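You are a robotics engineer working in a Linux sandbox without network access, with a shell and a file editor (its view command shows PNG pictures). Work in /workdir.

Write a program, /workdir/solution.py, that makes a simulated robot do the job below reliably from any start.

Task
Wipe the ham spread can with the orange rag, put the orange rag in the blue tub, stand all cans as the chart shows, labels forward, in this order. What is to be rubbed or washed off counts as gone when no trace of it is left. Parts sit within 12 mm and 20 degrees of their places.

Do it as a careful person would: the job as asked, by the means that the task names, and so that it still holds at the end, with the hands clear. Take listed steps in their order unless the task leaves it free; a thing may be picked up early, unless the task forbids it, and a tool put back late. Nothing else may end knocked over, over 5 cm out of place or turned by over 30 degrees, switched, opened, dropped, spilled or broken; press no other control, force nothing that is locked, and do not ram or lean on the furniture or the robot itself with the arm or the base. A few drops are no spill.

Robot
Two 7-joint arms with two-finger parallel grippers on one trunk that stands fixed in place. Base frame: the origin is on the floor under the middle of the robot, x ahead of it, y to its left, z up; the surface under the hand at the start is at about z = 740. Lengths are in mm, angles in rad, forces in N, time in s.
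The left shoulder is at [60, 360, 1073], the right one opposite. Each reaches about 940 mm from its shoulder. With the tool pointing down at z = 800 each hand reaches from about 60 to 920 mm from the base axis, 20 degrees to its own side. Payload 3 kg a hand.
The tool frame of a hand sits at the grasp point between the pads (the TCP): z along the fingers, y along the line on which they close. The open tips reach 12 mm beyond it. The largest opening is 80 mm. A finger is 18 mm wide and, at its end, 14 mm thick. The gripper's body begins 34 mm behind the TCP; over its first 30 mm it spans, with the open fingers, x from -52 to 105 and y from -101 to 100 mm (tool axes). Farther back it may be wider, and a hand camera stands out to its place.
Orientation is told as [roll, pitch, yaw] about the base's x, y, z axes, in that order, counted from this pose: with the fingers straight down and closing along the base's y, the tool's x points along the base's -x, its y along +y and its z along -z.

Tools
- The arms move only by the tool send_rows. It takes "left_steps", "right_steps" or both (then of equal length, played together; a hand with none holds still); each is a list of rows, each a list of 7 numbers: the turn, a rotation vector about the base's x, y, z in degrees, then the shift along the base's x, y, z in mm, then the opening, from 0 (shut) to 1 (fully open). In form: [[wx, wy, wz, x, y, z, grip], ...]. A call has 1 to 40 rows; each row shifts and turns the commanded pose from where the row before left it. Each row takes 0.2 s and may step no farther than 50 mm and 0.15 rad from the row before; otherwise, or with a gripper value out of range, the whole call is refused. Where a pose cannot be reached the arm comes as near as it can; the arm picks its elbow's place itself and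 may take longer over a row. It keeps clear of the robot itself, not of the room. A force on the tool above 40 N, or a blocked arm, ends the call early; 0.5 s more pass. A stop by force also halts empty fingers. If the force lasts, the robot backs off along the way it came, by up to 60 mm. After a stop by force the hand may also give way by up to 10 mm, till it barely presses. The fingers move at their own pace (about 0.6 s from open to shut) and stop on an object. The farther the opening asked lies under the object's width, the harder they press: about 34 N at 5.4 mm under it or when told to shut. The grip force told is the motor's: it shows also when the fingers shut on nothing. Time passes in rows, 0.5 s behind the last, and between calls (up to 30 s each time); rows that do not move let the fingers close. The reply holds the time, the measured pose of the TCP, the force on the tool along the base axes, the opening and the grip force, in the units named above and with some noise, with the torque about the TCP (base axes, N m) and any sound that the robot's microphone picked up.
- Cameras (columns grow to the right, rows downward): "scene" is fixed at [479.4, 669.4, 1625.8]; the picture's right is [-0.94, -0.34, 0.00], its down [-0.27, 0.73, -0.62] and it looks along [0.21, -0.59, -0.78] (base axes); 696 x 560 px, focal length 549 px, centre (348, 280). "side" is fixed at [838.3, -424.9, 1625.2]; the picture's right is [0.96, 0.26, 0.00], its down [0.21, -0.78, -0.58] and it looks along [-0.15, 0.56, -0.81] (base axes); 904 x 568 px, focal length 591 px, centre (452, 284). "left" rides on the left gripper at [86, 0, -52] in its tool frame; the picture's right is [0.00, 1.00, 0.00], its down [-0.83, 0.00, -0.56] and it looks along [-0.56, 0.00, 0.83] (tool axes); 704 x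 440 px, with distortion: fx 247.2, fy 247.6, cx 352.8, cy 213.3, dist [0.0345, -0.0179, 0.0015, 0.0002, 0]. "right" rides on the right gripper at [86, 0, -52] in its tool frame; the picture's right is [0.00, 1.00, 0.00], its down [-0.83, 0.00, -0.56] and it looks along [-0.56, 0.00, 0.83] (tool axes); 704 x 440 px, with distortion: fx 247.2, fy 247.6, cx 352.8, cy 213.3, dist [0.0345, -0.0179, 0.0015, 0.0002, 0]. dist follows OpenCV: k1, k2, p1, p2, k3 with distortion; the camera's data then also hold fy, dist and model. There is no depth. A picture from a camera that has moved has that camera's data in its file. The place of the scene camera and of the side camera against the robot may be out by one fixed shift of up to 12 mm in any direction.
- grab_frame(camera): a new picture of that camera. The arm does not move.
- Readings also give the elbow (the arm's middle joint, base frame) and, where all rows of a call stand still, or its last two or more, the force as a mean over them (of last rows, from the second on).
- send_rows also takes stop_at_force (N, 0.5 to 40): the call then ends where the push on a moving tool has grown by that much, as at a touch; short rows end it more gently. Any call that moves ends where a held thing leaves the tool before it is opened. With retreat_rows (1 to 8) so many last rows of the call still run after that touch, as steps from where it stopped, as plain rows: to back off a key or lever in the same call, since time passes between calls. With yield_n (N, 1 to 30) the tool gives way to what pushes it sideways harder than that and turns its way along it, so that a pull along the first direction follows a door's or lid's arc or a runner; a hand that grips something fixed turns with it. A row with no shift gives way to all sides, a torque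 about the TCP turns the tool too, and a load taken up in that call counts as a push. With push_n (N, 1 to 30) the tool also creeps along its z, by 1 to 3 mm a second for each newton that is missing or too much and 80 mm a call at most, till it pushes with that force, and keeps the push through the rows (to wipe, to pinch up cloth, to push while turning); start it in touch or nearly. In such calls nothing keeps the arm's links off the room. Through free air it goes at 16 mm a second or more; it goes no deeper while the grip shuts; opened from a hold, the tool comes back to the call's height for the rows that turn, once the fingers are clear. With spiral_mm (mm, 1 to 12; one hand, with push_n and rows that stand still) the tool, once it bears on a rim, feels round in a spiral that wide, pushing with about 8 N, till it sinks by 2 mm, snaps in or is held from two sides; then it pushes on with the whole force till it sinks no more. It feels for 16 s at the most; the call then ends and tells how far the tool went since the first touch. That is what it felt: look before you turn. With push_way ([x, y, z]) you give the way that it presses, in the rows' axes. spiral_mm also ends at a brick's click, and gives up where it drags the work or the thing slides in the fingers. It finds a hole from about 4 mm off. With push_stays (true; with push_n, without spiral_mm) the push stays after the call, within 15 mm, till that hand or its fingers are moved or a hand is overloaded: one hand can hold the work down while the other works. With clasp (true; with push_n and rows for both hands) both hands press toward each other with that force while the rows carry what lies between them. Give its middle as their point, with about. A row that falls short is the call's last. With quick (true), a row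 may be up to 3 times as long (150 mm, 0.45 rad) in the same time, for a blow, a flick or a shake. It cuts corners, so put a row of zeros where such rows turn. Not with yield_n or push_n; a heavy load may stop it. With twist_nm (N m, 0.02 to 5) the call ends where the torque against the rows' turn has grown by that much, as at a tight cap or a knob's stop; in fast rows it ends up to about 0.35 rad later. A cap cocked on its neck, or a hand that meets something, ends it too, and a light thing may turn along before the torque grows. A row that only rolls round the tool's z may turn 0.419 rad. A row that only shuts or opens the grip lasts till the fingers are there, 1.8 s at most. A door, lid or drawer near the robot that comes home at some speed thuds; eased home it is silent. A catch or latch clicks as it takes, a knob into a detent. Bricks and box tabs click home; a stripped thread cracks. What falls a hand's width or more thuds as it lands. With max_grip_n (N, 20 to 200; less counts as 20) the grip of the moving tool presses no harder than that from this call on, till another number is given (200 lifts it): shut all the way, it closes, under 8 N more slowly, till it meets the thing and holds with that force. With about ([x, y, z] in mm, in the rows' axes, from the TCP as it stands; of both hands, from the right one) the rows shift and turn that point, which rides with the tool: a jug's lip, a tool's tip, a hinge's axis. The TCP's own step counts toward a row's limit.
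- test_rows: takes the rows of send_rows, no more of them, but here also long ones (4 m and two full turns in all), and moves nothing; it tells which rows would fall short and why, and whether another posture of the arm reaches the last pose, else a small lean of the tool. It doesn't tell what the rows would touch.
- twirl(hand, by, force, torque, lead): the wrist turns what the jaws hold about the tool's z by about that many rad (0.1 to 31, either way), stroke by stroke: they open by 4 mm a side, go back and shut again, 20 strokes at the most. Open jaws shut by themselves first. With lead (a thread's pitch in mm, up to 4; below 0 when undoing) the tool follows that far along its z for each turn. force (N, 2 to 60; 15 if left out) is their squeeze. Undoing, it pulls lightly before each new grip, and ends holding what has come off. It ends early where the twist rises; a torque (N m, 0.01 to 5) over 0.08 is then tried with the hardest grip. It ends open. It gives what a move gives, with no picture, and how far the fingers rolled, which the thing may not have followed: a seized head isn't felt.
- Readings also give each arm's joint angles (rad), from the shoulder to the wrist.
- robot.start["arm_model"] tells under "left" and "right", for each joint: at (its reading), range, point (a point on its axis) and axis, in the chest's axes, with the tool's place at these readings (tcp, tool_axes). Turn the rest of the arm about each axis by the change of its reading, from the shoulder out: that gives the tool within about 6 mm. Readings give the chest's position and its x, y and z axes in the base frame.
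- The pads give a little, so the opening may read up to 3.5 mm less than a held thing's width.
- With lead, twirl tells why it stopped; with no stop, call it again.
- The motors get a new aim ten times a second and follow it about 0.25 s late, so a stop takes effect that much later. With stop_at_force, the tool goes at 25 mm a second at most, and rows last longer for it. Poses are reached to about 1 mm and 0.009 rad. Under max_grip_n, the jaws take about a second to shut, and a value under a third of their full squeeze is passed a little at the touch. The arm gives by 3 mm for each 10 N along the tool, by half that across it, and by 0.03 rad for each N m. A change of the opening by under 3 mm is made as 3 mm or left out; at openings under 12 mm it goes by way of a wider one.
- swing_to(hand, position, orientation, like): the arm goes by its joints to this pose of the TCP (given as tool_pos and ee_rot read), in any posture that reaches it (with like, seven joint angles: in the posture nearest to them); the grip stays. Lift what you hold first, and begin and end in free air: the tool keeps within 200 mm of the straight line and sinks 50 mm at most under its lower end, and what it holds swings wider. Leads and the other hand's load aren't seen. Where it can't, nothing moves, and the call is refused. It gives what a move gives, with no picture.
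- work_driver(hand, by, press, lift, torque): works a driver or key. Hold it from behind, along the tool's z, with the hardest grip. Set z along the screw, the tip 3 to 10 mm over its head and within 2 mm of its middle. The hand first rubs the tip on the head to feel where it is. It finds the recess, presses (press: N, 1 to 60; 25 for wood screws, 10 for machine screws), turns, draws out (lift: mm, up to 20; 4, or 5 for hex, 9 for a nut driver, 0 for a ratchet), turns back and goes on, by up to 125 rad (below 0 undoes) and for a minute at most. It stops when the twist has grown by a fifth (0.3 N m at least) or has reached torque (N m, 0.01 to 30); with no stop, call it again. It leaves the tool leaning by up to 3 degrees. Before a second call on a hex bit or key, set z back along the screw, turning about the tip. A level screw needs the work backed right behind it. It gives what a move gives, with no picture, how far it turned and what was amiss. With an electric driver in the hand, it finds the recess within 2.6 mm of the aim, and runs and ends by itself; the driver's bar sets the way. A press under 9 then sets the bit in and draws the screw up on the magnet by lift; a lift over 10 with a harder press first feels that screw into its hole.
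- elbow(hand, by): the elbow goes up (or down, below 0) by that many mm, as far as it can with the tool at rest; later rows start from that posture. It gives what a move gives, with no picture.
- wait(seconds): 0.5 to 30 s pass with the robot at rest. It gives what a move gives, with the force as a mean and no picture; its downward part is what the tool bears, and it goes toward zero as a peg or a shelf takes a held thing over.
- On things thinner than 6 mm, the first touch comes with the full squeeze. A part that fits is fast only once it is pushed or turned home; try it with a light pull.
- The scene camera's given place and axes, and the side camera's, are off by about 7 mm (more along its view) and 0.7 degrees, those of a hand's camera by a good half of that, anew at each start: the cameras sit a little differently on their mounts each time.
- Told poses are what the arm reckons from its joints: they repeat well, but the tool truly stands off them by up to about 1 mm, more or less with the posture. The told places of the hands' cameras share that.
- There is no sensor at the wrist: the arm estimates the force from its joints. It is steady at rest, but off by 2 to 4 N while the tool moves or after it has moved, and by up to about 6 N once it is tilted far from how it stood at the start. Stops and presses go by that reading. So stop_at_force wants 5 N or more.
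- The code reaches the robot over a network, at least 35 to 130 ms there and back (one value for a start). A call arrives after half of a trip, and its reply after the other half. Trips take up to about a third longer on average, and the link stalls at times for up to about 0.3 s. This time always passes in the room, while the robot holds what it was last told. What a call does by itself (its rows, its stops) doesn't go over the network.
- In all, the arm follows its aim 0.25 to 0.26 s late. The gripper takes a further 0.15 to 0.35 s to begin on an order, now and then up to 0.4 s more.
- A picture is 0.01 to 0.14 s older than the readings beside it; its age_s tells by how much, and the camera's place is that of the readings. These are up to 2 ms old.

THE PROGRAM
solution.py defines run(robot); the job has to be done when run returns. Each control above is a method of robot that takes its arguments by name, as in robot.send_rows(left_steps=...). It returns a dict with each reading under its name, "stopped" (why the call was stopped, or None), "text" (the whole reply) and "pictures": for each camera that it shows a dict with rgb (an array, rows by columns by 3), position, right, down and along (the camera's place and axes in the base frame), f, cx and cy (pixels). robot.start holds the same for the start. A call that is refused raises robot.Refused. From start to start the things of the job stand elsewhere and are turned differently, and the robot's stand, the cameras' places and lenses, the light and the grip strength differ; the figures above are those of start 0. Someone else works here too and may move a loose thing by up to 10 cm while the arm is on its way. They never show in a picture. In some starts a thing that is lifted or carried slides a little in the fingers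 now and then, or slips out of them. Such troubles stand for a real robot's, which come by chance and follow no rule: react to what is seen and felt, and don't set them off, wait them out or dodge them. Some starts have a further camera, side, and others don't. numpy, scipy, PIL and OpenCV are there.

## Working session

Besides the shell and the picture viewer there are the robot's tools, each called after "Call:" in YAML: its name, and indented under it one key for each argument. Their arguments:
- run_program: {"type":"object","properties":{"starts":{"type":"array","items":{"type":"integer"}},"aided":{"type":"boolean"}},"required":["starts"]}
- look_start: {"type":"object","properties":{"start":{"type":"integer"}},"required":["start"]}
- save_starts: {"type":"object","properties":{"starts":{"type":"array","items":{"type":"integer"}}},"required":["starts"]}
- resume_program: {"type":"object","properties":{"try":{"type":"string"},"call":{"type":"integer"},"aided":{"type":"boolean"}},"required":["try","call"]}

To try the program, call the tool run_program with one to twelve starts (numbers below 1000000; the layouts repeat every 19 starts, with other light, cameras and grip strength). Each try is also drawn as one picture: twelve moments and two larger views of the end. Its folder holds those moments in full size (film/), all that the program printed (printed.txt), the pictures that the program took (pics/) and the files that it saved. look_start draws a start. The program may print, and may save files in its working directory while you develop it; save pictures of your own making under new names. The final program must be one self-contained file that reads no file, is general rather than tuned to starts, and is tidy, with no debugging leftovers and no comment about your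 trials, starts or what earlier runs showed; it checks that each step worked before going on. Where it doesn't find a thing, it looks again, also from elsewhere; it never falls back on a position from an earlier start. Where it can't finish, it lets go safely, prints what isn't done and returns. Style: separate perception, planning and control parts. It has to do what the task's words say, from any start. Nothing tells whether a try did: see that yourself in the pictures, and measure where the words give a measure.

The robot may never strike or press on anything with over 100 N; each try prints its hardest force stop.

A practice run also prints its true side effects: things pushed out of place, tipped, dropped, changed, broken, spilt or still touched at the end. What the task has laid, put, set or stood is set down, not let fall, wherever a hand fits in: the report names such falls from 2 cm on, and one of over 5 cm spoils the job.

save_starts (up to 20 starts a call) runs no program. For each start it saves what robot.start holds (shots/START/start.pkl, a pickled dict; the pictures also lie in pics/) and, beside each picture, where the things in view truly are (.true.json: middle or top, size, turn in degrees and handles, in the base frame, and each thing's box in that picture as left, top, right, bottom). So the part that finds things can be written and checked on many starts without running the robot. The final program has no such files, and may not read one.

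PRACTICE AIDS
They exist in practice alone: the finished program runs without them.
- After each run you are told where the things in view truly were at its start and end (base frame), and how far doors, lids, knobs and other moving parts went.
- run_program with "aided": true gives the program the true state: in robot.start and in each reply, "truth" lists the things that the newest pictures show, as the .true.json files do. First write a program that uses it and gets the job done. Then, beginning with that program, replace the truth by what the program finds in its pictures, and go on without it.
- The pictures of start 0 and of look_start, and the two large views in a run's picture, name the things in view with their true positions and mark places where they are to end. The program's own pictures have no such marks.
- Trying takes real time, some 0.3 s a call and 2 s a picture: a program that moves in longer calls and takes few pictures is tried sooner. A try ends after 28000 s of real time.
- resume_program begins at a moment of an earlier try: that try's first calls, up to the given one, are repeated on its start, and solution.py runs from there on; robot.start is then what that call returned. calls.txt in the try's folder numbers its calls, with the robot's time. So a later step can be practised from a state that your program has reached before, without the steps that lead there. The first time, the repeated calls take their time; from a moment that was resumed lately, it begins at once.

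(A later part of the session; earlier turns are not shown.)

```bash
cd /workdir && cat src/32_strays.py src/35_stand.py src/40_rag.py
```

```text
# ======================================================================================
# Perception: cans that lie, lean or stand on other things
# ======================================================================================

def tones(colours):
    """Red against green, green against blue, and brightness, as logarithms."""
    logs = np.log(colours + 10)
    return np.stack([logs[..., 0] - logs[..., 1], logs[..., 1] - logs[..., 2], logs.mean(-1)], -1)


TONE_BINS = (56, 56, 14)
LIGHTS = np.array([[0.7, 0.7, 0.7], [1, 1, 1], [1, 1.08, 1.2], [1.35, 1.45, 1.6], [1.55, 1.75, 2.1]])      # on a label


def tone_index(colours):
    scaled = (tones(colours) - [-1.4, -1.0, 2.4]) / [0.06, 0.06, 0.24]
    return np.ravel_multi_index(tuple(np.moveaxis(scaled.astype(int), -1, 0)), TONE_BINS, mode="clip")


def tone_shares(indices, blur):
    counts = np.bincount(indices.ravel(), minlength=np.prod(TONE_BINS)).reshape(TONE_BINS)
    return ndimage.gaussian_filter(counts / counts.sum(), blur).ravel() + 2e-6


def colour_votes(views, kind, points):
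    """How much the views show the colours of that kind's label round each of the points (a raster)."""
    indices = [tone_index(view.colours) for view in views]
    usual = tone_shares(np.concatenate([index[view.clear > 0] for index, view in zip(indices, views)]), 0.6)
    label = np.minimum(LABELS[kind] * LIGHTS[:, None, None], 250)
    odds = np.clip(np.log(tone_shares(tone_index(label), (1.4, 1.4, 0.8)) / usual), -0.7, 2.5)
    total, weights = np.zeros((2,) + points.shape[:-1])
    for index, view in zip(indices, views):
        marked = copy.copy(view)
        marked.colours = cv2.GaussianBlur(np.dstack([odds[index] * (view.clear > 0)] * 3).astype(np.float32), (0, 0), 11)
        votes, seen = marked.sample(points)
        weight = seen * np.minimum(1, 260 / np.linalg.norm(points - view.position, axis=-1)) ** 3
        total += weight * votes[..., 0]
        weights += weight
    return total / (weights + 0.7)


def all_round(count):
    """Axes (columns) whose z directions are spread evenly over the sphere."""
    steps = np.arange(count)
    return Rotation.from_euler("ZY", np.column_stack([2.39996 * steps, np.arccos(1 - (2 * steps + 1) / count)])).as_matrix()


def rough_likeness(view, kind, centres, directions):
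    """For a can at each centre with its axis in each direction: how well a coarse label fits the view."""
    def normalised(colours):
        tone = np.log(colours + 25)
        tone -= tone.mean((-3, -1), keepdims=True)
        cast = tone.mean((-3, -2), keepdims=True)
        return unit((tone - 0.6 * cast).reshape(*tone.shape[:-3], -1) + 1e-6)

    label = cv2.resize(cv2.GaussianBlur(LABELS[kind][1:41], (0, 0), 1.5), (24, 10), interpolation=cv2.INTER_AREA)
    patches = normalised(np.array([np.roll(label, -turn, axis=1)[:, :8] for turn in range(24)]))
    eye = view.position - centres
    soft = copy.copy(view)
    soft.colours = cv2.GaussianBlur(view.colours, (0, 0), 2.8 * view.focal[0] / np.linalg.norm(eye.mean(0)))
    aside = unit(np.cross(directions, eye[:, None]))
    toward = np.cross(aside, directions)
    cos, sin, _ = level(np.arange(-52.5, 53, 15)).T[..., None]
    arcs = centres[:, None, None] + LABEL_R * (toward[:, :, None] * cos + aside[:, :, None] * sin)
    wall = arcs[:, :, None] + (directions[:, None] * np.arange(36, -37, -8)[:, None])[:, :, None]
    colours, seen = soft.sample(wall.reshape(len(centres), -1, 3))
    likeness = (normalised(colours.reshape(wall.shape)) @ patches.T).max(-1)
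    weight = np.clip(2.5 * np.sum(toward * unit(eye)[:, None], -1) - 1, 0, 1) * seen.reshape(*likeness.shape, -1).mean(-1) ** 3
    return likeness, weight


def stray_near(centres, kind, others, views):
    """The can of that kind that fits the views best with its middle near one of the centres."""
    middle = Can(centres.mean(0), kind=kind)
    views = clear_of(middle, others, views)
    shown = [view.sample(centres[None])[1].mean() / max(200, np.linalg.norm(view.position - middle.centre)) ** 2
             for view in views]
    views = [views[i] for i in np.argsort(shown)[::-1][:5]]
    axes = all_round(170)
    likeness, weight = np.array([rough_likeness(view, kind, centres, axes[:, :, 2]) for view in views]).swapaxes(0, 1)
    score = np.sum(likeness * weight, axis=0) / (weight.sum(0) + 0.5)
    best = np.unravel_index(np.argsort(-score, axis=None)[:30], score.shape)
    return best_reading([Can(centres[i], axes[j], kind) for i, j in zip(*best)], views)


def find_stray(views, kind, others, points, distractions):
    """A can of that kind in whatever pose, other than the known ones, near one of the points (a raster); or None."""
    solids = [other.outline(3.0) for other in others] + distractions
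    votes = colour_votes([view.without(solids) for view in views], kind, points).ravel()
    points = points.reshape(-1, 3)
    for other in others:
        votes[np.all(np.abs((points - other.centre) @ other.axes) < [35, 35, 62], axis=1)] = -9
    for count in range(14):
        apart = distance(points, points[votes.argmax()])
        can = stray_near(points[(apart < 34) & (votes > -9)], kind, others, views)
        if can.match > 0.22 or count < 3:
            can = fit_freely(stray_near(points[distance(points, can.centre) < 24], kind, others, views), others, views)
            if can.match > SURE_MATCH + 0.1 and read_label(replace(can, kind=NO_KIND), best_views(can, others, views, 4)).kind == kind:
                return can
        votes[apart < 34] = -9
        votes[apart < 70] -= 0.15
    return None


def find_stray_again(can, others, view):
    """A can that may have rolled a little, as one close picture shows it; or None."""
    seen = fit_freely(can, others, [view])
    if seen.match < GOOD_MATCH:
        centres = Plan.around(can.centre, 48, 6.0).points(can.centre[2]).reshape(-1, 3)
        seen = better_fit(seen, fit_freely(stray_near(centres, can.kind, others, [view]), others, [view]))
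    return seen if seen.match > SURE_MATCH else None


# ======================================================================================
# Perception: stand, chart and tub
# ======================================================================================

ROWS, COLUMNS = 3, 4
CELLS = list(itertools.product(range(ROWS), range(COLUMNS)))      # low step first, from the left
ROW_PITCH, COLUMN_PITCH, STEP_RISE = 64.0, 79.3, 22.0
CELL_HALF = np.array([31.0, 36.0])
LIP_H, DIVIDER_H, BACK_H = 7.5, 4.0, 25.0
TUB_HALF, TUB_TOP, TUB_FLOOR = np.array([50.0, 75.0]), TABLE_Z + 40.0, TABLE_Z + 4.0
WORK_AREA = ((380, 1080), (-780, 780))


@dataclass(frozen=True, eq=False)
class Frame:
    """A place on the table: local x points away from the robot, y to its left; z stays as it is."""
    origin: np.ndarray
    heading: float

    def world(self, local):
        return np.asarray(local, float) @ turn_z(self.heading).T + np.append(self.origin, 0)

    def local(self, points):
        return (points - np.append(self.origin, 0)) @ turn_z(self.heading)


def cell_middle(cell):
    """Middle of a cell's floor in the stand's frame."""
    row, column = cell
    return np.array([(row - 1) * ROW_PITCH, (1.5 - column) * COLUMN_PITCH, TABLE_Z + (row + 1) * STEP_RISE])


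def mosaic(views, plan, z, feature, least_steep=0.5):
    """Mean of a colour feature over all views on the plane at height z, and the weight behind it."""
    points = plan.points(z)
    total, weights = np.zeros((2,) + points.shape[:2], np.float32)
    for view in views:
        colours, seen = view.sample(points)
        weight = seen * np.clip(steepness(view, points) - least_steep, 0, 1) ** 2
        total += weight * feature(colours)
        weights += weight
    return total / (weights + 1e-6), weights


def best_frame(plan, maps, stencil, reach, headings):
    """The frame in which the stencils (one a map, as functions of local x and y) score highest."""
    offsets = Plan.around((0, 0), plan.step * (reach // plan.step), plan.step).points(0)
    best = (-np.inf, None)
    for heading in headings:
        x, y, _ = np.moveaxis(offsets @ turn_z(heading), -1, 0)
        score = sum(cv2.filter2D(values, -1, weights.astype(np.float32), borderType=cv2.BORDER_CONSTANT)
                    for values, weights in zip(maps, stencil(x, y)))
        index = np.unravel_index(score.argmax(), score.shape)
        if score[index] > best[0]:
            best = (float(score[index]), Frame(plan.place(index), float(heading)))
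    return best


def contrast_stencil(inside, outside):
    return inside / inside.sum() - outside / outside.sum()


def brownness(colours):
    return np.clip((colours[..., 0] - colours[..., 2]) / (colours.sum(-1) + 15), 0, 0.25)


def find_stand(views):
    """The stand, by its brown floors between grey rails, or None."""
    def stencil(x, y):
        across = np.abs(wrap(y / COLUMN_PITCH * 360)) / 360 * COLUMN_PITCH
        for row in range(ROWS):
            along = np.abs(x - (row - 1) * ROW_PITCH)
            within = (np.abs(y) < 2 * COLUMN_PITCH + 4) & (along < CELL_HALF[0] + 3)
            rails = within & ((across < 3.5) | (along > CELL_HALF[0] - 1))
            yield contrast_stencil(within & (across > 8) & (along < CELL_HALF[0] - 6), rails) / ROWS

    plan = Plan(*WORK_AREA, 2.5)
    maps = [mosaic(views, plan, cell_middle((row, 0))[2] + 3, brownness)[0] for row in range(ROWS)]
    score, stand = best_frame(plan, maps, stencil, 200, np.arange(-42, 43, 2.0))
    return fit_stand(stand, views) if score > 0.015 else None


def floor_edges(eye):
    """Pairs of points just inside and outside the edges of each floor as seen from eye (stand frame)."""
    pairs = []
    spread = np.linspace(-0.6, 0.6, 5)
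    for cell in CELLS:
        middle = cell_middle(cell)
        far_wall = BACK_H if cell[0] == ROWS - 1 else STEP_RISE + LIP_H
        for axis, side, wall in ((0, -1, LIP_H), (0, 1, far_wall), (1, -1, DIVIDER_H), (1, 1, DIVIDER_H)):
            edge = middle[axis] + side * CELL_HALF[axis]
            hidden = max(0.0, side * (eye[axis] - edge)) * wall / (eye[2] - middle[2] - wall)
            if hidden < 12:
                points = np.tile(middle, (2, len(spread), 1))
                points[..., 1 - axis] += spread * CELL_HALF[1 - axis]
                points[..., axis] = edge - side * (hidden + np.array([[1.2], [-1.2]]))
                pairs.append(points)
    return np.concatenate(pairs, axis=1)


def fit_stand(stand, views):
    """The stand's frame moved so that the floors' edges lie where the views show them."""
    middle = stand.world(cell_middle((1, 1.5)))
    views = [view for view in views if steepness(view, middle) > 0.55]
    edges = [floor_edges(stand.local(view.position)) for view in views]

    def moved(change):
        return Frame(stand.origin + change[:2], stand.heading + change[2] / 2)

    def cost(change):
        total = 0.0
        for view, pairs in zip(views, edges):
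            colours, seen = view.sample(moved(change).world(pairs))
            total -= np.sum(np.clip(np.subtract(*brownness(colours)), 0, 0.12) * seen.all(0))
        return total

    change = min((np.array(start) for start in itertools.product((-2.0, 0.0, 2.0), repeat=3)), key=cost)
    simplex = change + np.vstack([np.zeros(3), np.eye(3)])
    return moved(minimize(cost, change, method="Nelder-Mead",
                          options=dict(initial_simplex=simplex, xatol=0.05, fatol=0.01)).x)


CHART_BEHIND, CHART_MIDDLE_Z, CHART_LEAN = 250.0, TABLE_Z + 232.0, np.radians(30.0)
CHART_HALF = np.array([150.0, 212.0])                 # these and the next: up the board, and across it
CHART_PICTURE, CHART_PITCH = np.array([62.0, 46.0]), np.array([88.9, 87.5])
CHART_GRID = (np.array(CELLS) - [1, 1.5]) * [1, -1] * CHART_PITCH + [0, -26.7]


def on_chart(chart, up, left):
    """Points of the leaning board, counted from its middle."""
    return chart.world(np.stack([up * np.sin(CHART_LEAN), left, CHART_MIDDLE_Z + up * np.cos(CHART_LEAN)], -1))


def match_chart(view, guess):
    """Matches of the twelve pictures on a guessed board, at several sizes: score, fits and places."""
    step, top, edge = 2.5, 260.0, 400.0
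    colours, seen = view.sample(on_chart(guess, *np.meshgrid(np.arange(top, -top, -step),
                                                             np.arange(edge, -edge, -step), indexing="ij")))
    colours[~seen] = 0
    for scale in (0.75, 0.83, 0.91, 1.0, 1.1, 1.21, 1.33):
        size = np.round(CHART_PICTURE * scale / step).astype(int)
        fronts = [cv2.resize(label[:, 38:82], size[::-1], interpolation=cv2.INTER_AREA) for label in LABELS]
        tints = cv2.blur(tint(colours), size[::-1], anchor=(0, 0))[:1 - size[0], :1 - size[1]]
        fits = np.array([cv2.matchTemplate(colours, front, cv2.TM_CCOEFF_NORMED)
                         - 2 * np.linalg.norm(tints - tint(front).mean((0, 1)), axis=-1) for front in fronts])
        nearby = ndimage.maximum_filter(fits.max(0), 9)
        places = np.round((CHART_GRID.max(0) - CHART_GRID) * scale / step).astype(int) + 4
        room = nearby.shape - places.max(0) - 4
        score = np.mean([nearby[i:i + room[0], j:j + room[1]] for i, j in places], axis=0)
        places = places + np.unravel_index(score.argmax(), score.shape) - 4
        windows = np.array([fits[:, i:i + 9, j:j + 9] for i, j in places])
        middles = places + np.transpose(np.divmod(windows.max(1).reshape(-1, 81).argmax(1), 9)) + (size - 1) / 2
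        yield score.max(), windows.max((2, 3)), on_chart(guess, *([top, edge] - middles * step).T)


def read_chart(view, stand):
    """The chart's frame and the kind that it shows for each cell, or None if it can't be made out."""
    chart = Frame(stand.world([CHART_BEHIND, 0, 0])[:2], stand.heading)
    for turns in ((-18, -9, 0, 9, 18), (0,)):
        _, fits, middles = max((found for turn in turns
                                for found in match_chart(view, replace(chart, heading=chart.heading + turn))),
                               key=lambda found: found[0])
        pixels = view.project(middles)[0]
        best = least_squares(lambda g: (view.project(on_chart(Frame(g[:2], g[2]), *CHART_GRID.T))[0] - pixels).ravel(),
                             np.append(chart.origin, chart.heading), loss="soft_l1")
        chart = Frame(best.x[:2], best.x[2])
    second, first = np.sort(fits, axis=1)[:, -2:].T
    if first.min() < 0.25 or (first - second).min() < 0.06:
        return None
    return chart, dict(zip(CELLS, fits.argmax(1).tolist()))


def tub_blue(colours):
    red, green, blue = np.moveaxis(tint(colours), -1, 0)
    return ((blue - red > 0.08) & (green - red > 0.09) & (blue > green - 0.02)).astype(np.float32)


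def find_tub(views, plan):
    """The tub, by the outline of its blue rim, or None."""
    def stencil(x, y):
        beyond = np.maximum(np.abs(x) - TUB_HALF[0], np.abs(y) - TUB_HALF[1])
        yield contrast_stencil((beyond < 0) & (beyond > -9), (beyond > 0) & (beyond < 9))

    blue = mosaic(views, plan, TUB_TOP, tub_blue)[0]
    score, tub = best_frame(plan, [blue ** 3], stencil, 104, np.arange(-90, 90, 3.0))
    return tub if score > 0.3 else None


# ======================================================================================
# Perception: the rag and the smear
# ======================================================================================

def rag_shown(view):
    """The view with its first two colours marking the rag's orange and its cream, judged against the wood."""
    tone = tones(cv2.GaussianBlur(view.colours, (0, 0), 1.0))
    sparse = tone[::4, ::4][view.clear[::4, ::4] > 0]
    wood = sparse[(np.abs(sparse[:, 0] - 0.23) < 0.16) & (np.abs(sparse[:, 1] - 0.39) < 0.15)]
    if len(wood) > 100:
        tone -= [*np.median(wood[:, :2], axis=0), np.percentile(wood[:, 2], 75)]
    red, yellow, bright = np.moveaxis(tone, -1, 0)
    orange = (red > 0.22) & (yellow > 0.17) & (np.abs(red - yellow) < 0.25)
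    cream = (np.abs(red + 0.11) < 0.07) & (np.abs(yellow + 0.125) < 0.075) & (bright > -0.05)
    marked = copy.copy(view)
    marked.colours = np.dstack([orange, cream, orange | cream]).astype(np.float32)
    return marked


def rag_patch(marked, plan, z):
    """The spots of the plan that the rag covers, if it lies at height z."""
    orange = ndimage.binary_opening(mosaic(marked, plan, z, lambda marks: marks[..., 0])[0] > 0.6,
                                    iterations=round(4 / plan.step))
    cloth = ndimage.binary_closing(mosaic(marked, plan, z, lambda marks: marks[..., 2])[0] > 0.6,
                                   iterations=round(4 / plan.step))
    pieces, count = ndimage.label(ndimage.binary_opening(cloth, iterations=round(5 / plan.step)))
    amounts = np.bincount(pieces[orange], minlength=count + 1)[1:] * plan.step ** 2
    if count == 0 or amounts.max() < 250:
        return np.zeros_like(cloth)
    return ndimage.binary_fill_holes(pieces == amounts.argmax() + 1)


@dataclass(frozen=True, eq=False)
class Rag:
    """The rag as it lies: a point deep inside it, the heading of its length and the spots that it covers."""
    middle: np.ndarray
    heading: float
    covered: np.ndarray


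def find_rag(views, plan, heights):
    """The rag, at that one of the heights where the views agree best about it, or None."""
    marked = [rag_shown(view) for view in views]

    def agreement(z):
        return np.sum(mosaic(marked, plan, z, lambda marks: marks[..., 0])[0] ** 4)

    z = max(heights, key=agreement)
    patch = rag_patch(marked, plan, z)
    if not patch.any():
        return None
    covered, depth = plan.xy[patch], ndimage.distance_transform_edt(patch)[patch] * plan.step
    off_centre = np.linalg.norm(covered - covered.mean(0), axis=1)
    middle = covered[np.argmax(np.minimum(depth, 25) - 0.4 * off_centre)]
    length = np.linalg.eigh(np.cov(covered.T))[1][:, 1]
    return Rag(np.append(middle, z), float(heading_of(length)), covered)


def rag_in_tub(views, tub):
    """The rag if it lies in the tub, or else None; and over how many mm of the rim it hangs."""
    plan = Plan.around(tub.origin, 100, 2.0)
    beyond = np.max(np.abs(tub.local(plan.points(0))[..., :2]) - TUB_HALF, axis=-1)
    blue, weight = mosaic(views, plan, TUB_TOP - 14, tub_blue, 0.7)
    filled = (beyond < -14) & (blue < 0.4) & (weight > 0)
    if filled.sum() < 0.25 * np.sum(beyond < -14):
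        return None, 0.0
    blue, weight = mosaic(views, plan, TUB_TOP, tub_blue, 0.7)
    hidden = (beyond >= -4) & (beyond < -2) & (ndimage.maximum_filter(blue, 5) < 0.25) & (weight > 0)
    covered = plan.xy[filled]
    return Rag(np.append(covered.mean(0), TUB_TOP - 20), tub.heading + 90, covered), hidden.sum() * plan.step


def smear_on(can, view):
    """How much browner the lid is at its worst spot than on its bare outer ring; None if it is hidden."""
    plan = Plan.around(can.lid, 24, 0.5)
    radius = np.linalg.norm(plan.xy - can.lid[:2], axis=-1)
    colours, seen = view.sample(plan.points(can.lid[2] - 2))
    if not seen[radius < 23].all():
        return None
    tone = tones(colours)
    brown, _, bright = np.moveaxis(tone - np.median(tone[(radius > 17) & (radius < 22)], axis=0), -1, 0)
    return float(ndimage.gaussian_filter(brown * (bright < 0.08), 3.0)[radius < 18].max())      # glints left out
```

```bash
cd /workdir && cat src/45_scene.py src/55_room.py src/70_control.py
```

```text
# ======================================================================================
# Perception: what is known of the scene as a whole
# ======================================================================================

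TRAY_MARGIN, TRAY_TOP = 44.0, TABLE_Z + 22.0          # the rim, round the middles of the outer cans


@dataclass(eq=False)
class Scene:
    """The things on the table as last seen."""
    stand: Frame
    chart: Frame                      # a guess until the chart has been read
    wanted: dict = None               # the kind of can for each cell
    tub: Frame = None
    rag: Rag = None
    overhang: float = np.inf          # mm of the tub's rim under the rag; infinite if the rag isn't in it
    cans: list = field(default_factory=list)
    trays: list = field(default_factory=list)           # frame and half size of each
    stocked: set = field(default_factory=set)           # the cells in which a can has been set down
    bare_spots: list = field(default_factory=list)      # where a can may be stood for a new grip
    bad_grips: list = field(default_factory=list)       # hand and pose of each grip that went wrong

    @property
    def forward(self):
        return self.stand.heading + 180.0

    def cell_foot(self, cell):
        return self.stand.world(cell_middle(cell))

    def cell_of(self, can):
        """The cell that the can stands in or on, or None."""
        cell = min(CELLS, key=lambda cell: distance(self.cell_foot(cell), can.foot))
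        return cell if distance(self.cell_foot(cell), can.foot) < 35 else None

    def stands_firm(self, can):
        """Whether the can stands upright on the table, in a tray or in a cell."""
        return can.upright and (can.foot[2] < TRAY_Z + 6 or self.cell_of(can) is not None)

    def standing_cans(self):
        return [can for can in self.cans if can.kind != NO_KIND and self.stands_firm(can)]

    def is_home(self, can):
        """Whether the can has been stood as the chart shows, with a good margin to what is allowed."""
        cell = self.cell_of(can)
        return (cell in self.stocked and self.wanted[cell] == can.kind and can.lean < 4
                and distance(self.cell_foot(cell), can.foot) < 8.5 and abs(wrap(can.front - self.forward)) < 11)

    def open_cells(self):
        done = {self.cell_of(can) for can in self.cans if self.is_home(can)}
        return [cell for cell in CELLS if cell not in done]

    def missing_kinds(self, cans):
        return list((Counter(self.wanted.values()) - Counter(can.kind for can in cans)).elements())

    def off_stand(self, point):
        """How far a point lies outside the stand's outline; negative within it."""
        return float(np.max(np.abs(self.stand.local(point)[:2]) - [1.5 * ROW_PITCH, 2 * COLUMN_PITCH]))

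    def off_tub(self, point):
        """How far a point lies outside the tub's outline; negative within it."""
        return float(np.max(np.abs(self.tub.local(point)[:2]) - TUB_HALF))

    def cans_but(self, can):
        return [other for other in self.cans if other is not can]

    def update(self, can, seen):
        self.cans[self.cans.index(can)] = seen

    def take(self, can):
        """Note that a can has been picked up."""
        self.cans.remove(can)
        if self.cell_of(can):
            self.stocked.discard(self.cell_of(can))
        elif self.stands_firm(can) and all(distance(spot, can.foot) > 20 for spot in self.bare_spots):
            self.bare_spots.append(can.foot)

    def put(self, can):
        """Note that a can has been set down."""
        self.cans.append(can)
        if self.cell_of(can):
            self.stocked.add(self.cell_of(can))


def find_cans(views, scene):
    """All cans on the table; while one is missing, also the lids whose labels can't be read, without a kind."""
    feet = [foot for foot in lid_spots(views, Plan(*WORK_AREA, 2.0), TRAY_Z + CAN_H, 0.27)
            if scene.off_stand(foot) > 15]
    for cell in CELLS:
        middle = scene.cell_foot(cell)
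        feet += [foot for foot in lid_spots(views, Plan.around(middle, 60, 2.0), middle[2] + CAN_H, 0.27)
                 if distance(foot, middle) < 28][:1]
    lids = [Can.standing(foot) for foot in feet]
    missed = [Can.standing(can.foot) for can in scene.cans
              if can.upright and can.kind != NO_KIND and all(distance(can.foot, foot) > 40 for foot in feet)]
    cans = []
    for can in sorted((can_under_lid(guess, lids, views) for guess in lids + missed), key=lambda can: -can.match):
        if can.match > SURE_MATCH + 0.1 and all(distance(can.centre, other.centre) > 45 for other in cans):
            cans.append(can)

    space = scene.stand.world(np.mgrid[-300:176:7.5, -620:621:7.5, CAN_R:205:7.5].T.reshape(-1, 64, 3) + UP * TABLE_Z)
    board = on_chart(scene.chart, *np.mgrid[-1:1:7j, -1:1:7j].reshape(2, -1) * CHART_HALF[:, None])
    for kind in scene.missing_kinds(cans):
        cans += filter(None, [find_stray(views, kind, cans, space, [board])])

    unread = [lid for lid in lids if all(distance(lid.centre[:2], can.centre[:2]) > 50 for can in cans)]
    return cans + unread[:len(scene.missing_kinds(cans))]


def find_trays(scene):
    """The delivery trays, told from the cans that fill them on each side of the stand."""
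    trays = []
    for side in (1, -1):
        feet = [can.foot[:2] for can in scene.cans if can.upright and can.kind != NO_KIND
                and scene.off_stand(can.foot) > 0 and side * scene.stand.local(can.foot)[1] > 0]
        if len(feet) > 3:
            middle, size, heading = cv2.minAreaRect(np.array(feet, np.float32))
            trays.append((Frame(np.array(middle), heading), np.array(size) / 2 + TRAY_MARGIN))
    return trays


# ======================================================================================
# Planning: room for the hand, and ways through the air
# ======================================================================================

def box_edges(low, high, spacing=14.0):
    """Points along the edges of a box."""
    marks = [np.linspace(a, b, int(np.ceil(abs(b - a) / spacing)) + 1) for a, b in zip(low, high)]
    points = np.array(list(itertools.product(*marks)))
    return points[np.sum((points == low) | (points == high), axis=1) >= 2]


HAND_BODY = np.vstack([                                               # tool frame
    box_edges((-21, -102, -110), (21, 102, -34), 19.0),
    box_edges((-52, -15, -80), (-30, 15, -44)),
    box_edges((75, -13, -84), (111, 13, -48)),
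    np.linspace((28, 0, -88), (80, 0, -62), 5),
    *(48 * level(np.arange(0.0, 360.0, 30.0)) - UP * back for back in (110, 155, 200, 250))])
HANGING_RAG = np.vstack([level(np.arange(0.0, 360.0, 30.0)) * [long, wide, 0] + UP * down
                         for long, wide, down in ((30, 16, 10), (75, 42, 70), (75, 42, 125), (20, 20, 150))])


def finger_points(gap):
    one = np.vstack([box_edges((-10.5, gap / 2, -6), (10.5, gap / 2 + 15, 12.5), 11.0),
                     box_corners((-10.5, gap / 2 + 15, -35), (10.5, gap / 2 + 26, -25))])
    return np.vstack([one, one * [1, -1, 1]])


def hand_points(gap, load=()):
    return np.vstack([HAND_BODY, finger_points(gap), np.reshape(load, (-1, 3))])


def placed(pose, points):
    """Points of the tool frame at each of the poses."""
    return pose.position[..., None, :] + points @ np.swapaxes(pose.axes, -1, -2)


def room_to_can(points, can):
    """Distance of points from a can and from all that is under it."""
    axis = can.axes[:, 2] * (1 if can.axes[2, 2] > 0 else -1)
    cos, sin = axis[2], np.hypot(*axis[:2])
    if sin < 0.02:
        return np.maximum(distance(points[..., :2], can.centre[:2]) - CAN_R, points[..., 2] - can.centre[2] - CAN_H / 2)
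    x, y, z = np.moveaxis((points - can.centre) @ turn_z(heading_of(axis)), -1, 0)
    aside = np.maximum(np.hypot(np.maximum(np.abs(x) - sin * CAN_H / 2, 0), y) - CAN_R,
                       np.abs(x) - sin * CAN_H / 2 - cos * CAN_R)
    return np.max([aside, np.hypot(np.maximum(z * sin - x * cos, 0), y) - CAN_R, z * cos + x * sin - CAN_H / 2], axis=0)


@dataclass(frozen=True, eq=False)
class Block:
    """A box on the table; a hollow one has only its walls."""
    frame: Frame
    half: np.ndarray
    top: float
    hollow: bool = False

    def room(self, points):
        aside = np.max(np.abs(self.frame.local(points)[..., :2]) - self.half, axis=-1)
        return np.maximum(np.abs(aside + 2) - 4 if self.hollow else aside, points[..., 2] - self.top)


def stand_blocks(stand):
    """The steps of the stand up to their lips, and its back wall."""
    steps = [(cell_middle((row, 1.5)) + UP * LIP_H, ROW_PITCH / 2 + 3) for row in range(ROWS)]
    back = (cell_middle((ROWS - 1, 1.5)) + [ROW_PITCH / 2, 0, BACK_H], 6.0)
    return [Block(Frame(stand.world(top)[:2], stand.heading), np.array([half, 2 * COLUMN_PITCH + 5]), top[2])
            for top, half in steps + [back]]


LOW_FLOOR = TRAY_Z + 2.0


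class Obstacles:
    """What a hand must keep clear of. Everything counts as solid down to the table."""

    def __init__(self, scene=None, but=None, floor=TRAY_TOP + 2):
        self.cans, self.blocks, self.chart, self.floor = [], [], None, floor
        if scene is not None:
            self.cans, self.chart = scene.cans_but(but), scene.chart
            self.blocks = stand_blocks(scene.stand) + [Block(*tray, TRAY_TOP, True) for tray in scene.trays]
            if scene.tub is not None:
                self.blocks.append(Block(scene.tub, TUB_HALF, TUB_TOP + 3, True))

    def without(self, cans):
        other = copy.copy(self)
        other.cans = [can for can in self.cans if can not in cans]
        return other

    def room(self, points):
        """The least distance of each set of points (last axis but one) from the obstacles."""
        room = points[..., 2] - self.floor
        low, high = points.reshape(-1, 3).min(0), points.reshape(-1, 3).max(0)
        for can in self.cans:
            if np.all((can.centre > low - 90) & (can.centre < high + 90)):
                room = np.minimum(room, room_to_can(points, can))
        for block in self.blocks:
            if block.top > max(self.floor, low[2] - 70):
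                room = np.minimum(room, block.room(points))
        if self.chart is not None:
            x, y, z = np.moveaxis(self.chart.local(points) - UP * CHART_MIDDLE_Z, -1, 0)
            before = z * np.sin(CHART_LEAN) - x * np.cos(CHART_LEAN)
            room = np.minimum(room, np.max([before, np.abs(y) - CHART_HALF[1],
                                            z - CHART_HALF[0] * np.cos(CHART_LEAN)], axis=0) - 6)
        return room.min(-1)


OVER_CANS = TRAY_Z + CAN_H + 14.0     # all that travels stays above any can that stands at table height
TRAVEL_ROOM = 12.0


def plain_route(hand, start, goal, obstacles, points):
    """Legs that go straight through free air, or else up, across as low as may be, and down; or None."""
    shares = np.linspace(0, 1, 25)
    spare = 24 * np.sqrt(np.sin(np.pi * shares))
    straight = within_reach(hand, blend(start, goal, shares), spare)
    swept = placed(straight, points)
    if (swept[..., 2].min() > OVER_CANS and obstacles.room(swept).min() > 2 * TRAVEL_ROOM
            and reach_to_spare(hand, straight[1:]).min() > -5):
        return [straight]
    hangs = np.max(-placed(blend(start, goal, shares).at_height(0.0), points)[..., 2])
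    lowest = max(start.position[2], goal.position[2], OVER_CANS + hangs)
    for z in lowest + np.arange(0, 130, 8.0):
        across = within_reach(hand, blend(start.at_height(z), goal.at_height(z), shares), spare)
        if reach_to_spare(hand, across[1:]).min() < -5:
            return None
        if obstacles.room(placed(across, points)).min() >= TRAVEL_ROOM:
            up = within_reach(hand, blend(start, start.at_height(z), shares[::4]))
            down = within_reach(hand, blend(goal.at_height(z), goal, shares[::4]))
            return [leg for leg in (up, across, down) if leg is across or np.ptp(leg.position[:, 2]) > 0.5]
    return None


def route(hand, start, goal, obstacles, points):
    """A plain route if there is one, or else one that turns the hand at a place nearer the robot."""
    legs = plain_route(hand, start, goal, obstacles, points)
    if legs is None:
        z = max(start.position[2], goal.position[2], OVER_CANS + 120)
        near = np.array([570.0, SIDE[hand] * 200.0, z])
        stops = [start] + [Pose(near, pose.yaw - bearing(hand, pose.position) + bearing(hand, near), 0.0)
                           for pose in (start, goal)] + [goal]
        parts = [plain_route(hand, a, b, obstacles, points) for a, b in zip(stops, stops[1:])]
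        legs = None if any(part is None for part in parts) else sum(parts, [])
    return legs


def easiest_pose(hand, point, obstacles, points, lift=0.0, along=None, past=(0.0, 0.0),
                 tilts=(0, 10, -10, 20, -20, 30), stroke=None):
    """The least awkward pose at a point from which the hand can rise by `lift` or go by `stroke`, and its cost.

    With `along`, the fingers are to close along that heading if they can. With `past`, the TCP
    stands that far beyond the point and to its left, as seen from the hand's camera.
    """
    yaw, tilt = (grid.ravel().astype(float) for grid in np.meshgrid(np.arange(0, 360, 10), tilts))
    poses = hand_pose(hand, point + past[0] * level(yaw) + past[1] * level(yaw + 90), yaw, tilt)
    stages = [poses] if stroke is None else [poses.shifted(share * stroke) for share in np.linspace(0, 1, 7)]
    spare = np.min([reach_to_spare(hand, stage) for stage in stages + [poses.raised(lift)]], axis=0)
    room = np.min([obstacles.room(placed(stage, points)) for stage in stages], axis=0)
    costs = (np.abs(tilt - tilts[0]) / 8 + np.abs(poses.yaw - bearing(hand, point)) / 120
             + 0.2 * np.maximum(16 - room, 0) + np.maximum(1.3 - spare / 20, 0) ** 2)
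    if along is not None:
        costs += 4 * np.cos(np.radians(yaw - along)) ** 2
    costs[(spare < 6) | (room < 4)] = np.inf
    return poses[costs.argmin()], costs.min()


# ======================================================================================
# Control: moving the hands, gripping and taking pictures
# ======================================================================================

class Mishap(Exception):
    """Something did not go as planned; the scene has to be looked at again."""


class FellShort(Mishap):
    """An arm could not take a pose."""


FREE_PACE, CARRY_PACE = (46.0, 8.0), (32.0, 7.0)      # mm and degrees a row, at the most
STILL = (0.0,) * 6
LIGHT_PUSH = 4.0                                       # N
ELBOW_UP = [0.0, 0.0, 0.0, 2.3, 0.0, 1.0, 0.0]         # joint angles (rad) of an arm in its usual posture


class Rig:
    """The robot, with its latest readings and the corrections of its cameras."""

    def __init__(self, robot):
        self.robot, self.readings = robot, robot.start
        self.mounts = {hand: np.zeros(6) for hand in HANDS}
        self.opening = {hand: min(1.0, self.gap(hand) / MAX_GAP) for hand in HANDS}

    def tool(self, hand):
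        """The TCP and the tool's axes as measured."""
        turn = Rotation.from_euler("xyz", self.readings[hand + "_ee_rot"]).as_matrix()
        return np.array(self.readings[hand + "_tool_pos"], float), turn @ TOOL_DOWN

    def pose(self, hand):
        return pose_of(hand, *self.tool(hand))

    def gap(self, hand):
        return float(self.readings[hand + "_finger_gap"])

    def force(self, hand):
        return np.array(self.readings[hand + "_ft_force"], float)

    def twist(self, hand):
        """How far the upper arm has rolled away from the posture with the elbow up, in rad."""
        return abs(self.readings[hand + "_joint angles"][2])

    def look(self, hand):
        picture = self.robot.grab_frame(camera=hand)["pictures"][hand]
        return View(picture, hand, self.tool(hand), self.gap(hand), self.mounts[hand])

    def send(self, hand, steps, **options):
        """Play steps (turn and shift) at the present opening. Returns why they were stopped, or None."""
        rows = [[*map(float, step), self.opening[hand]] for step in steps]
        for first in range(0, len(rows), 40):
            self.readings = self.robot.send_rows(**{hand + "_steps": rows[first:first + 40]}, **options)
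            if self.readings["stopped"]:
                return self.readings["stopped"]
        return None

    def steps_along(self, hand, legs, pace):
        """Steps that follow each leg (an array of poses) with a soft start and stop."""
        position, axes = self.tool(hand)
        steps = []
        for leg in legs:
            track = np.column_stack([leg.position, *np.broadcast_arrays(leg.yaw, leg.tilt, leg.bank)])
            change = np.linalg.norm(np.diff(track, axis=0).reshape(-1, 2, 3), axis=-1)
            effort = np.append(0, np.cumsum(1e-6 + np.max(change / pace, axis=1)))
            count = int(np.ceil(effort[-1] + 1.2))
            speed = np.minimum(1.0, 0.4 * np.minimum(np.arange(count), np.arange(count)[::-1]) + 0.4)
            speed = speed if speed.sum() >= effort[-1] else np.insert(speed, count // 2, 1.0)
            for mark in np.cumsum(speed) / speed.sum() * effort[-1]:
                place, angles = np.reshape([np.interp(mark, effort, column) for column in track.T], (2, 3))
                aim = tool_axes(*angles)
                turn = Rotation.from_matrix(aim @ axes.T).as_rotvec(degrees=True)
                parts = int(np.ceil(max(np.linalg.norm(turn) / 8.5, np.linalg.norm(place - position) / 49.5, 1)))
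                steps += [np.append(turn, place - position) / parts] * parts
                position, axes = place, aim
        return steps + [STILL]

    def miss(self, hand, pose):
        """How far the hand is from a pose, in mm and degrees."""
        tcp, axes = self.tool(hand)
        return distance(tcp, pose.position), np.degrees(Rotation.from_matrix(axes @ pose.axes.T).magnitude())

    def follow(self, hand, legs, pace=FREE_PACE):
        """Move through free air along the legs, and check that the hand arrived."""
        stopped = self.send(hand, self.steps_along(hand, legs, pace))
        if stopped:
            raise Mishap(stopped)
        shift, turn = self.miss(hand, legs[-1][-1])
        if shift > 8 or turn > 5:
            raise FellShort(f"the {hand} hand fell short by {shift:.0f} mm and {turn:.0f} degrees")

    def shift_to(self, hand, pose, pace=FREE_PACE):
        self.follow(hand, [blend(self.pose(hand), pose, np.linspace(0, 1, 2))], pace)

    def raise_elbow(self, hand):
        self.readings = self.robot.elbow(hand=hand, by=150)

    def swing_to(self, hand, pose):
        """Go by the joints to a pose in free air, ending with the elbow up."""
        turn = Rotation.from_matrix(pose.axes @ TOOL_DOWN).as_euler("xyz")
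        self.readings = self.robot.swing_to(hand=hand, position=pose.position.tolist(),
                                            orientation=turn.tolist(), like=ELBOW_UP)

    def feel_along(self, hand, shift, force):
        """Move slowly by a shift. Returns whether a touch ended the move."""
        count = max(1, int(np.ceil(np.linalg.norm(shift) / 4.5)))
        stopped = self.send(hand, [(0, 0, 0, *shift / count)] * count, stop_at_force=force)
        if stopped and "as much as was asked" not in stopped:
            raise Mishap(stopped)
        return stopped is not None

    def feel_down(self, hand, z, force):
        return self.feel_along(hand, UP * (z - self.tool(hand)[0][2]), force)

    def stroke(self, hand, shifts):
        """Go through shifts while pressing down lightly."""
        stopped = self.send(hand, [(0, 0, 0, *shift) for shift in shifts], push_n=LIGHT_PUSH, push_way=[0, 0, -1])
        if stopped:
            raise Mishap(stopped)

    def set_jaws(self, hand, gap):
        """Open or shut the fingers, and return the gap that they reached."""
        self.opening[hand] = gap / MAX_GAP
        self.send(hand, [STILL])
        return self.gap(hand)

    def pinch(self, hand):
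        """Shut the fingers while they press lightly on what is under them, and return their gap."""
        self.opening[hand] = 0.0
        self.send(hand, [STILL] * 6, push_n=LIGHT_PUSH, push_way=[0, 0, -1])
        return self.gap(hand)
```

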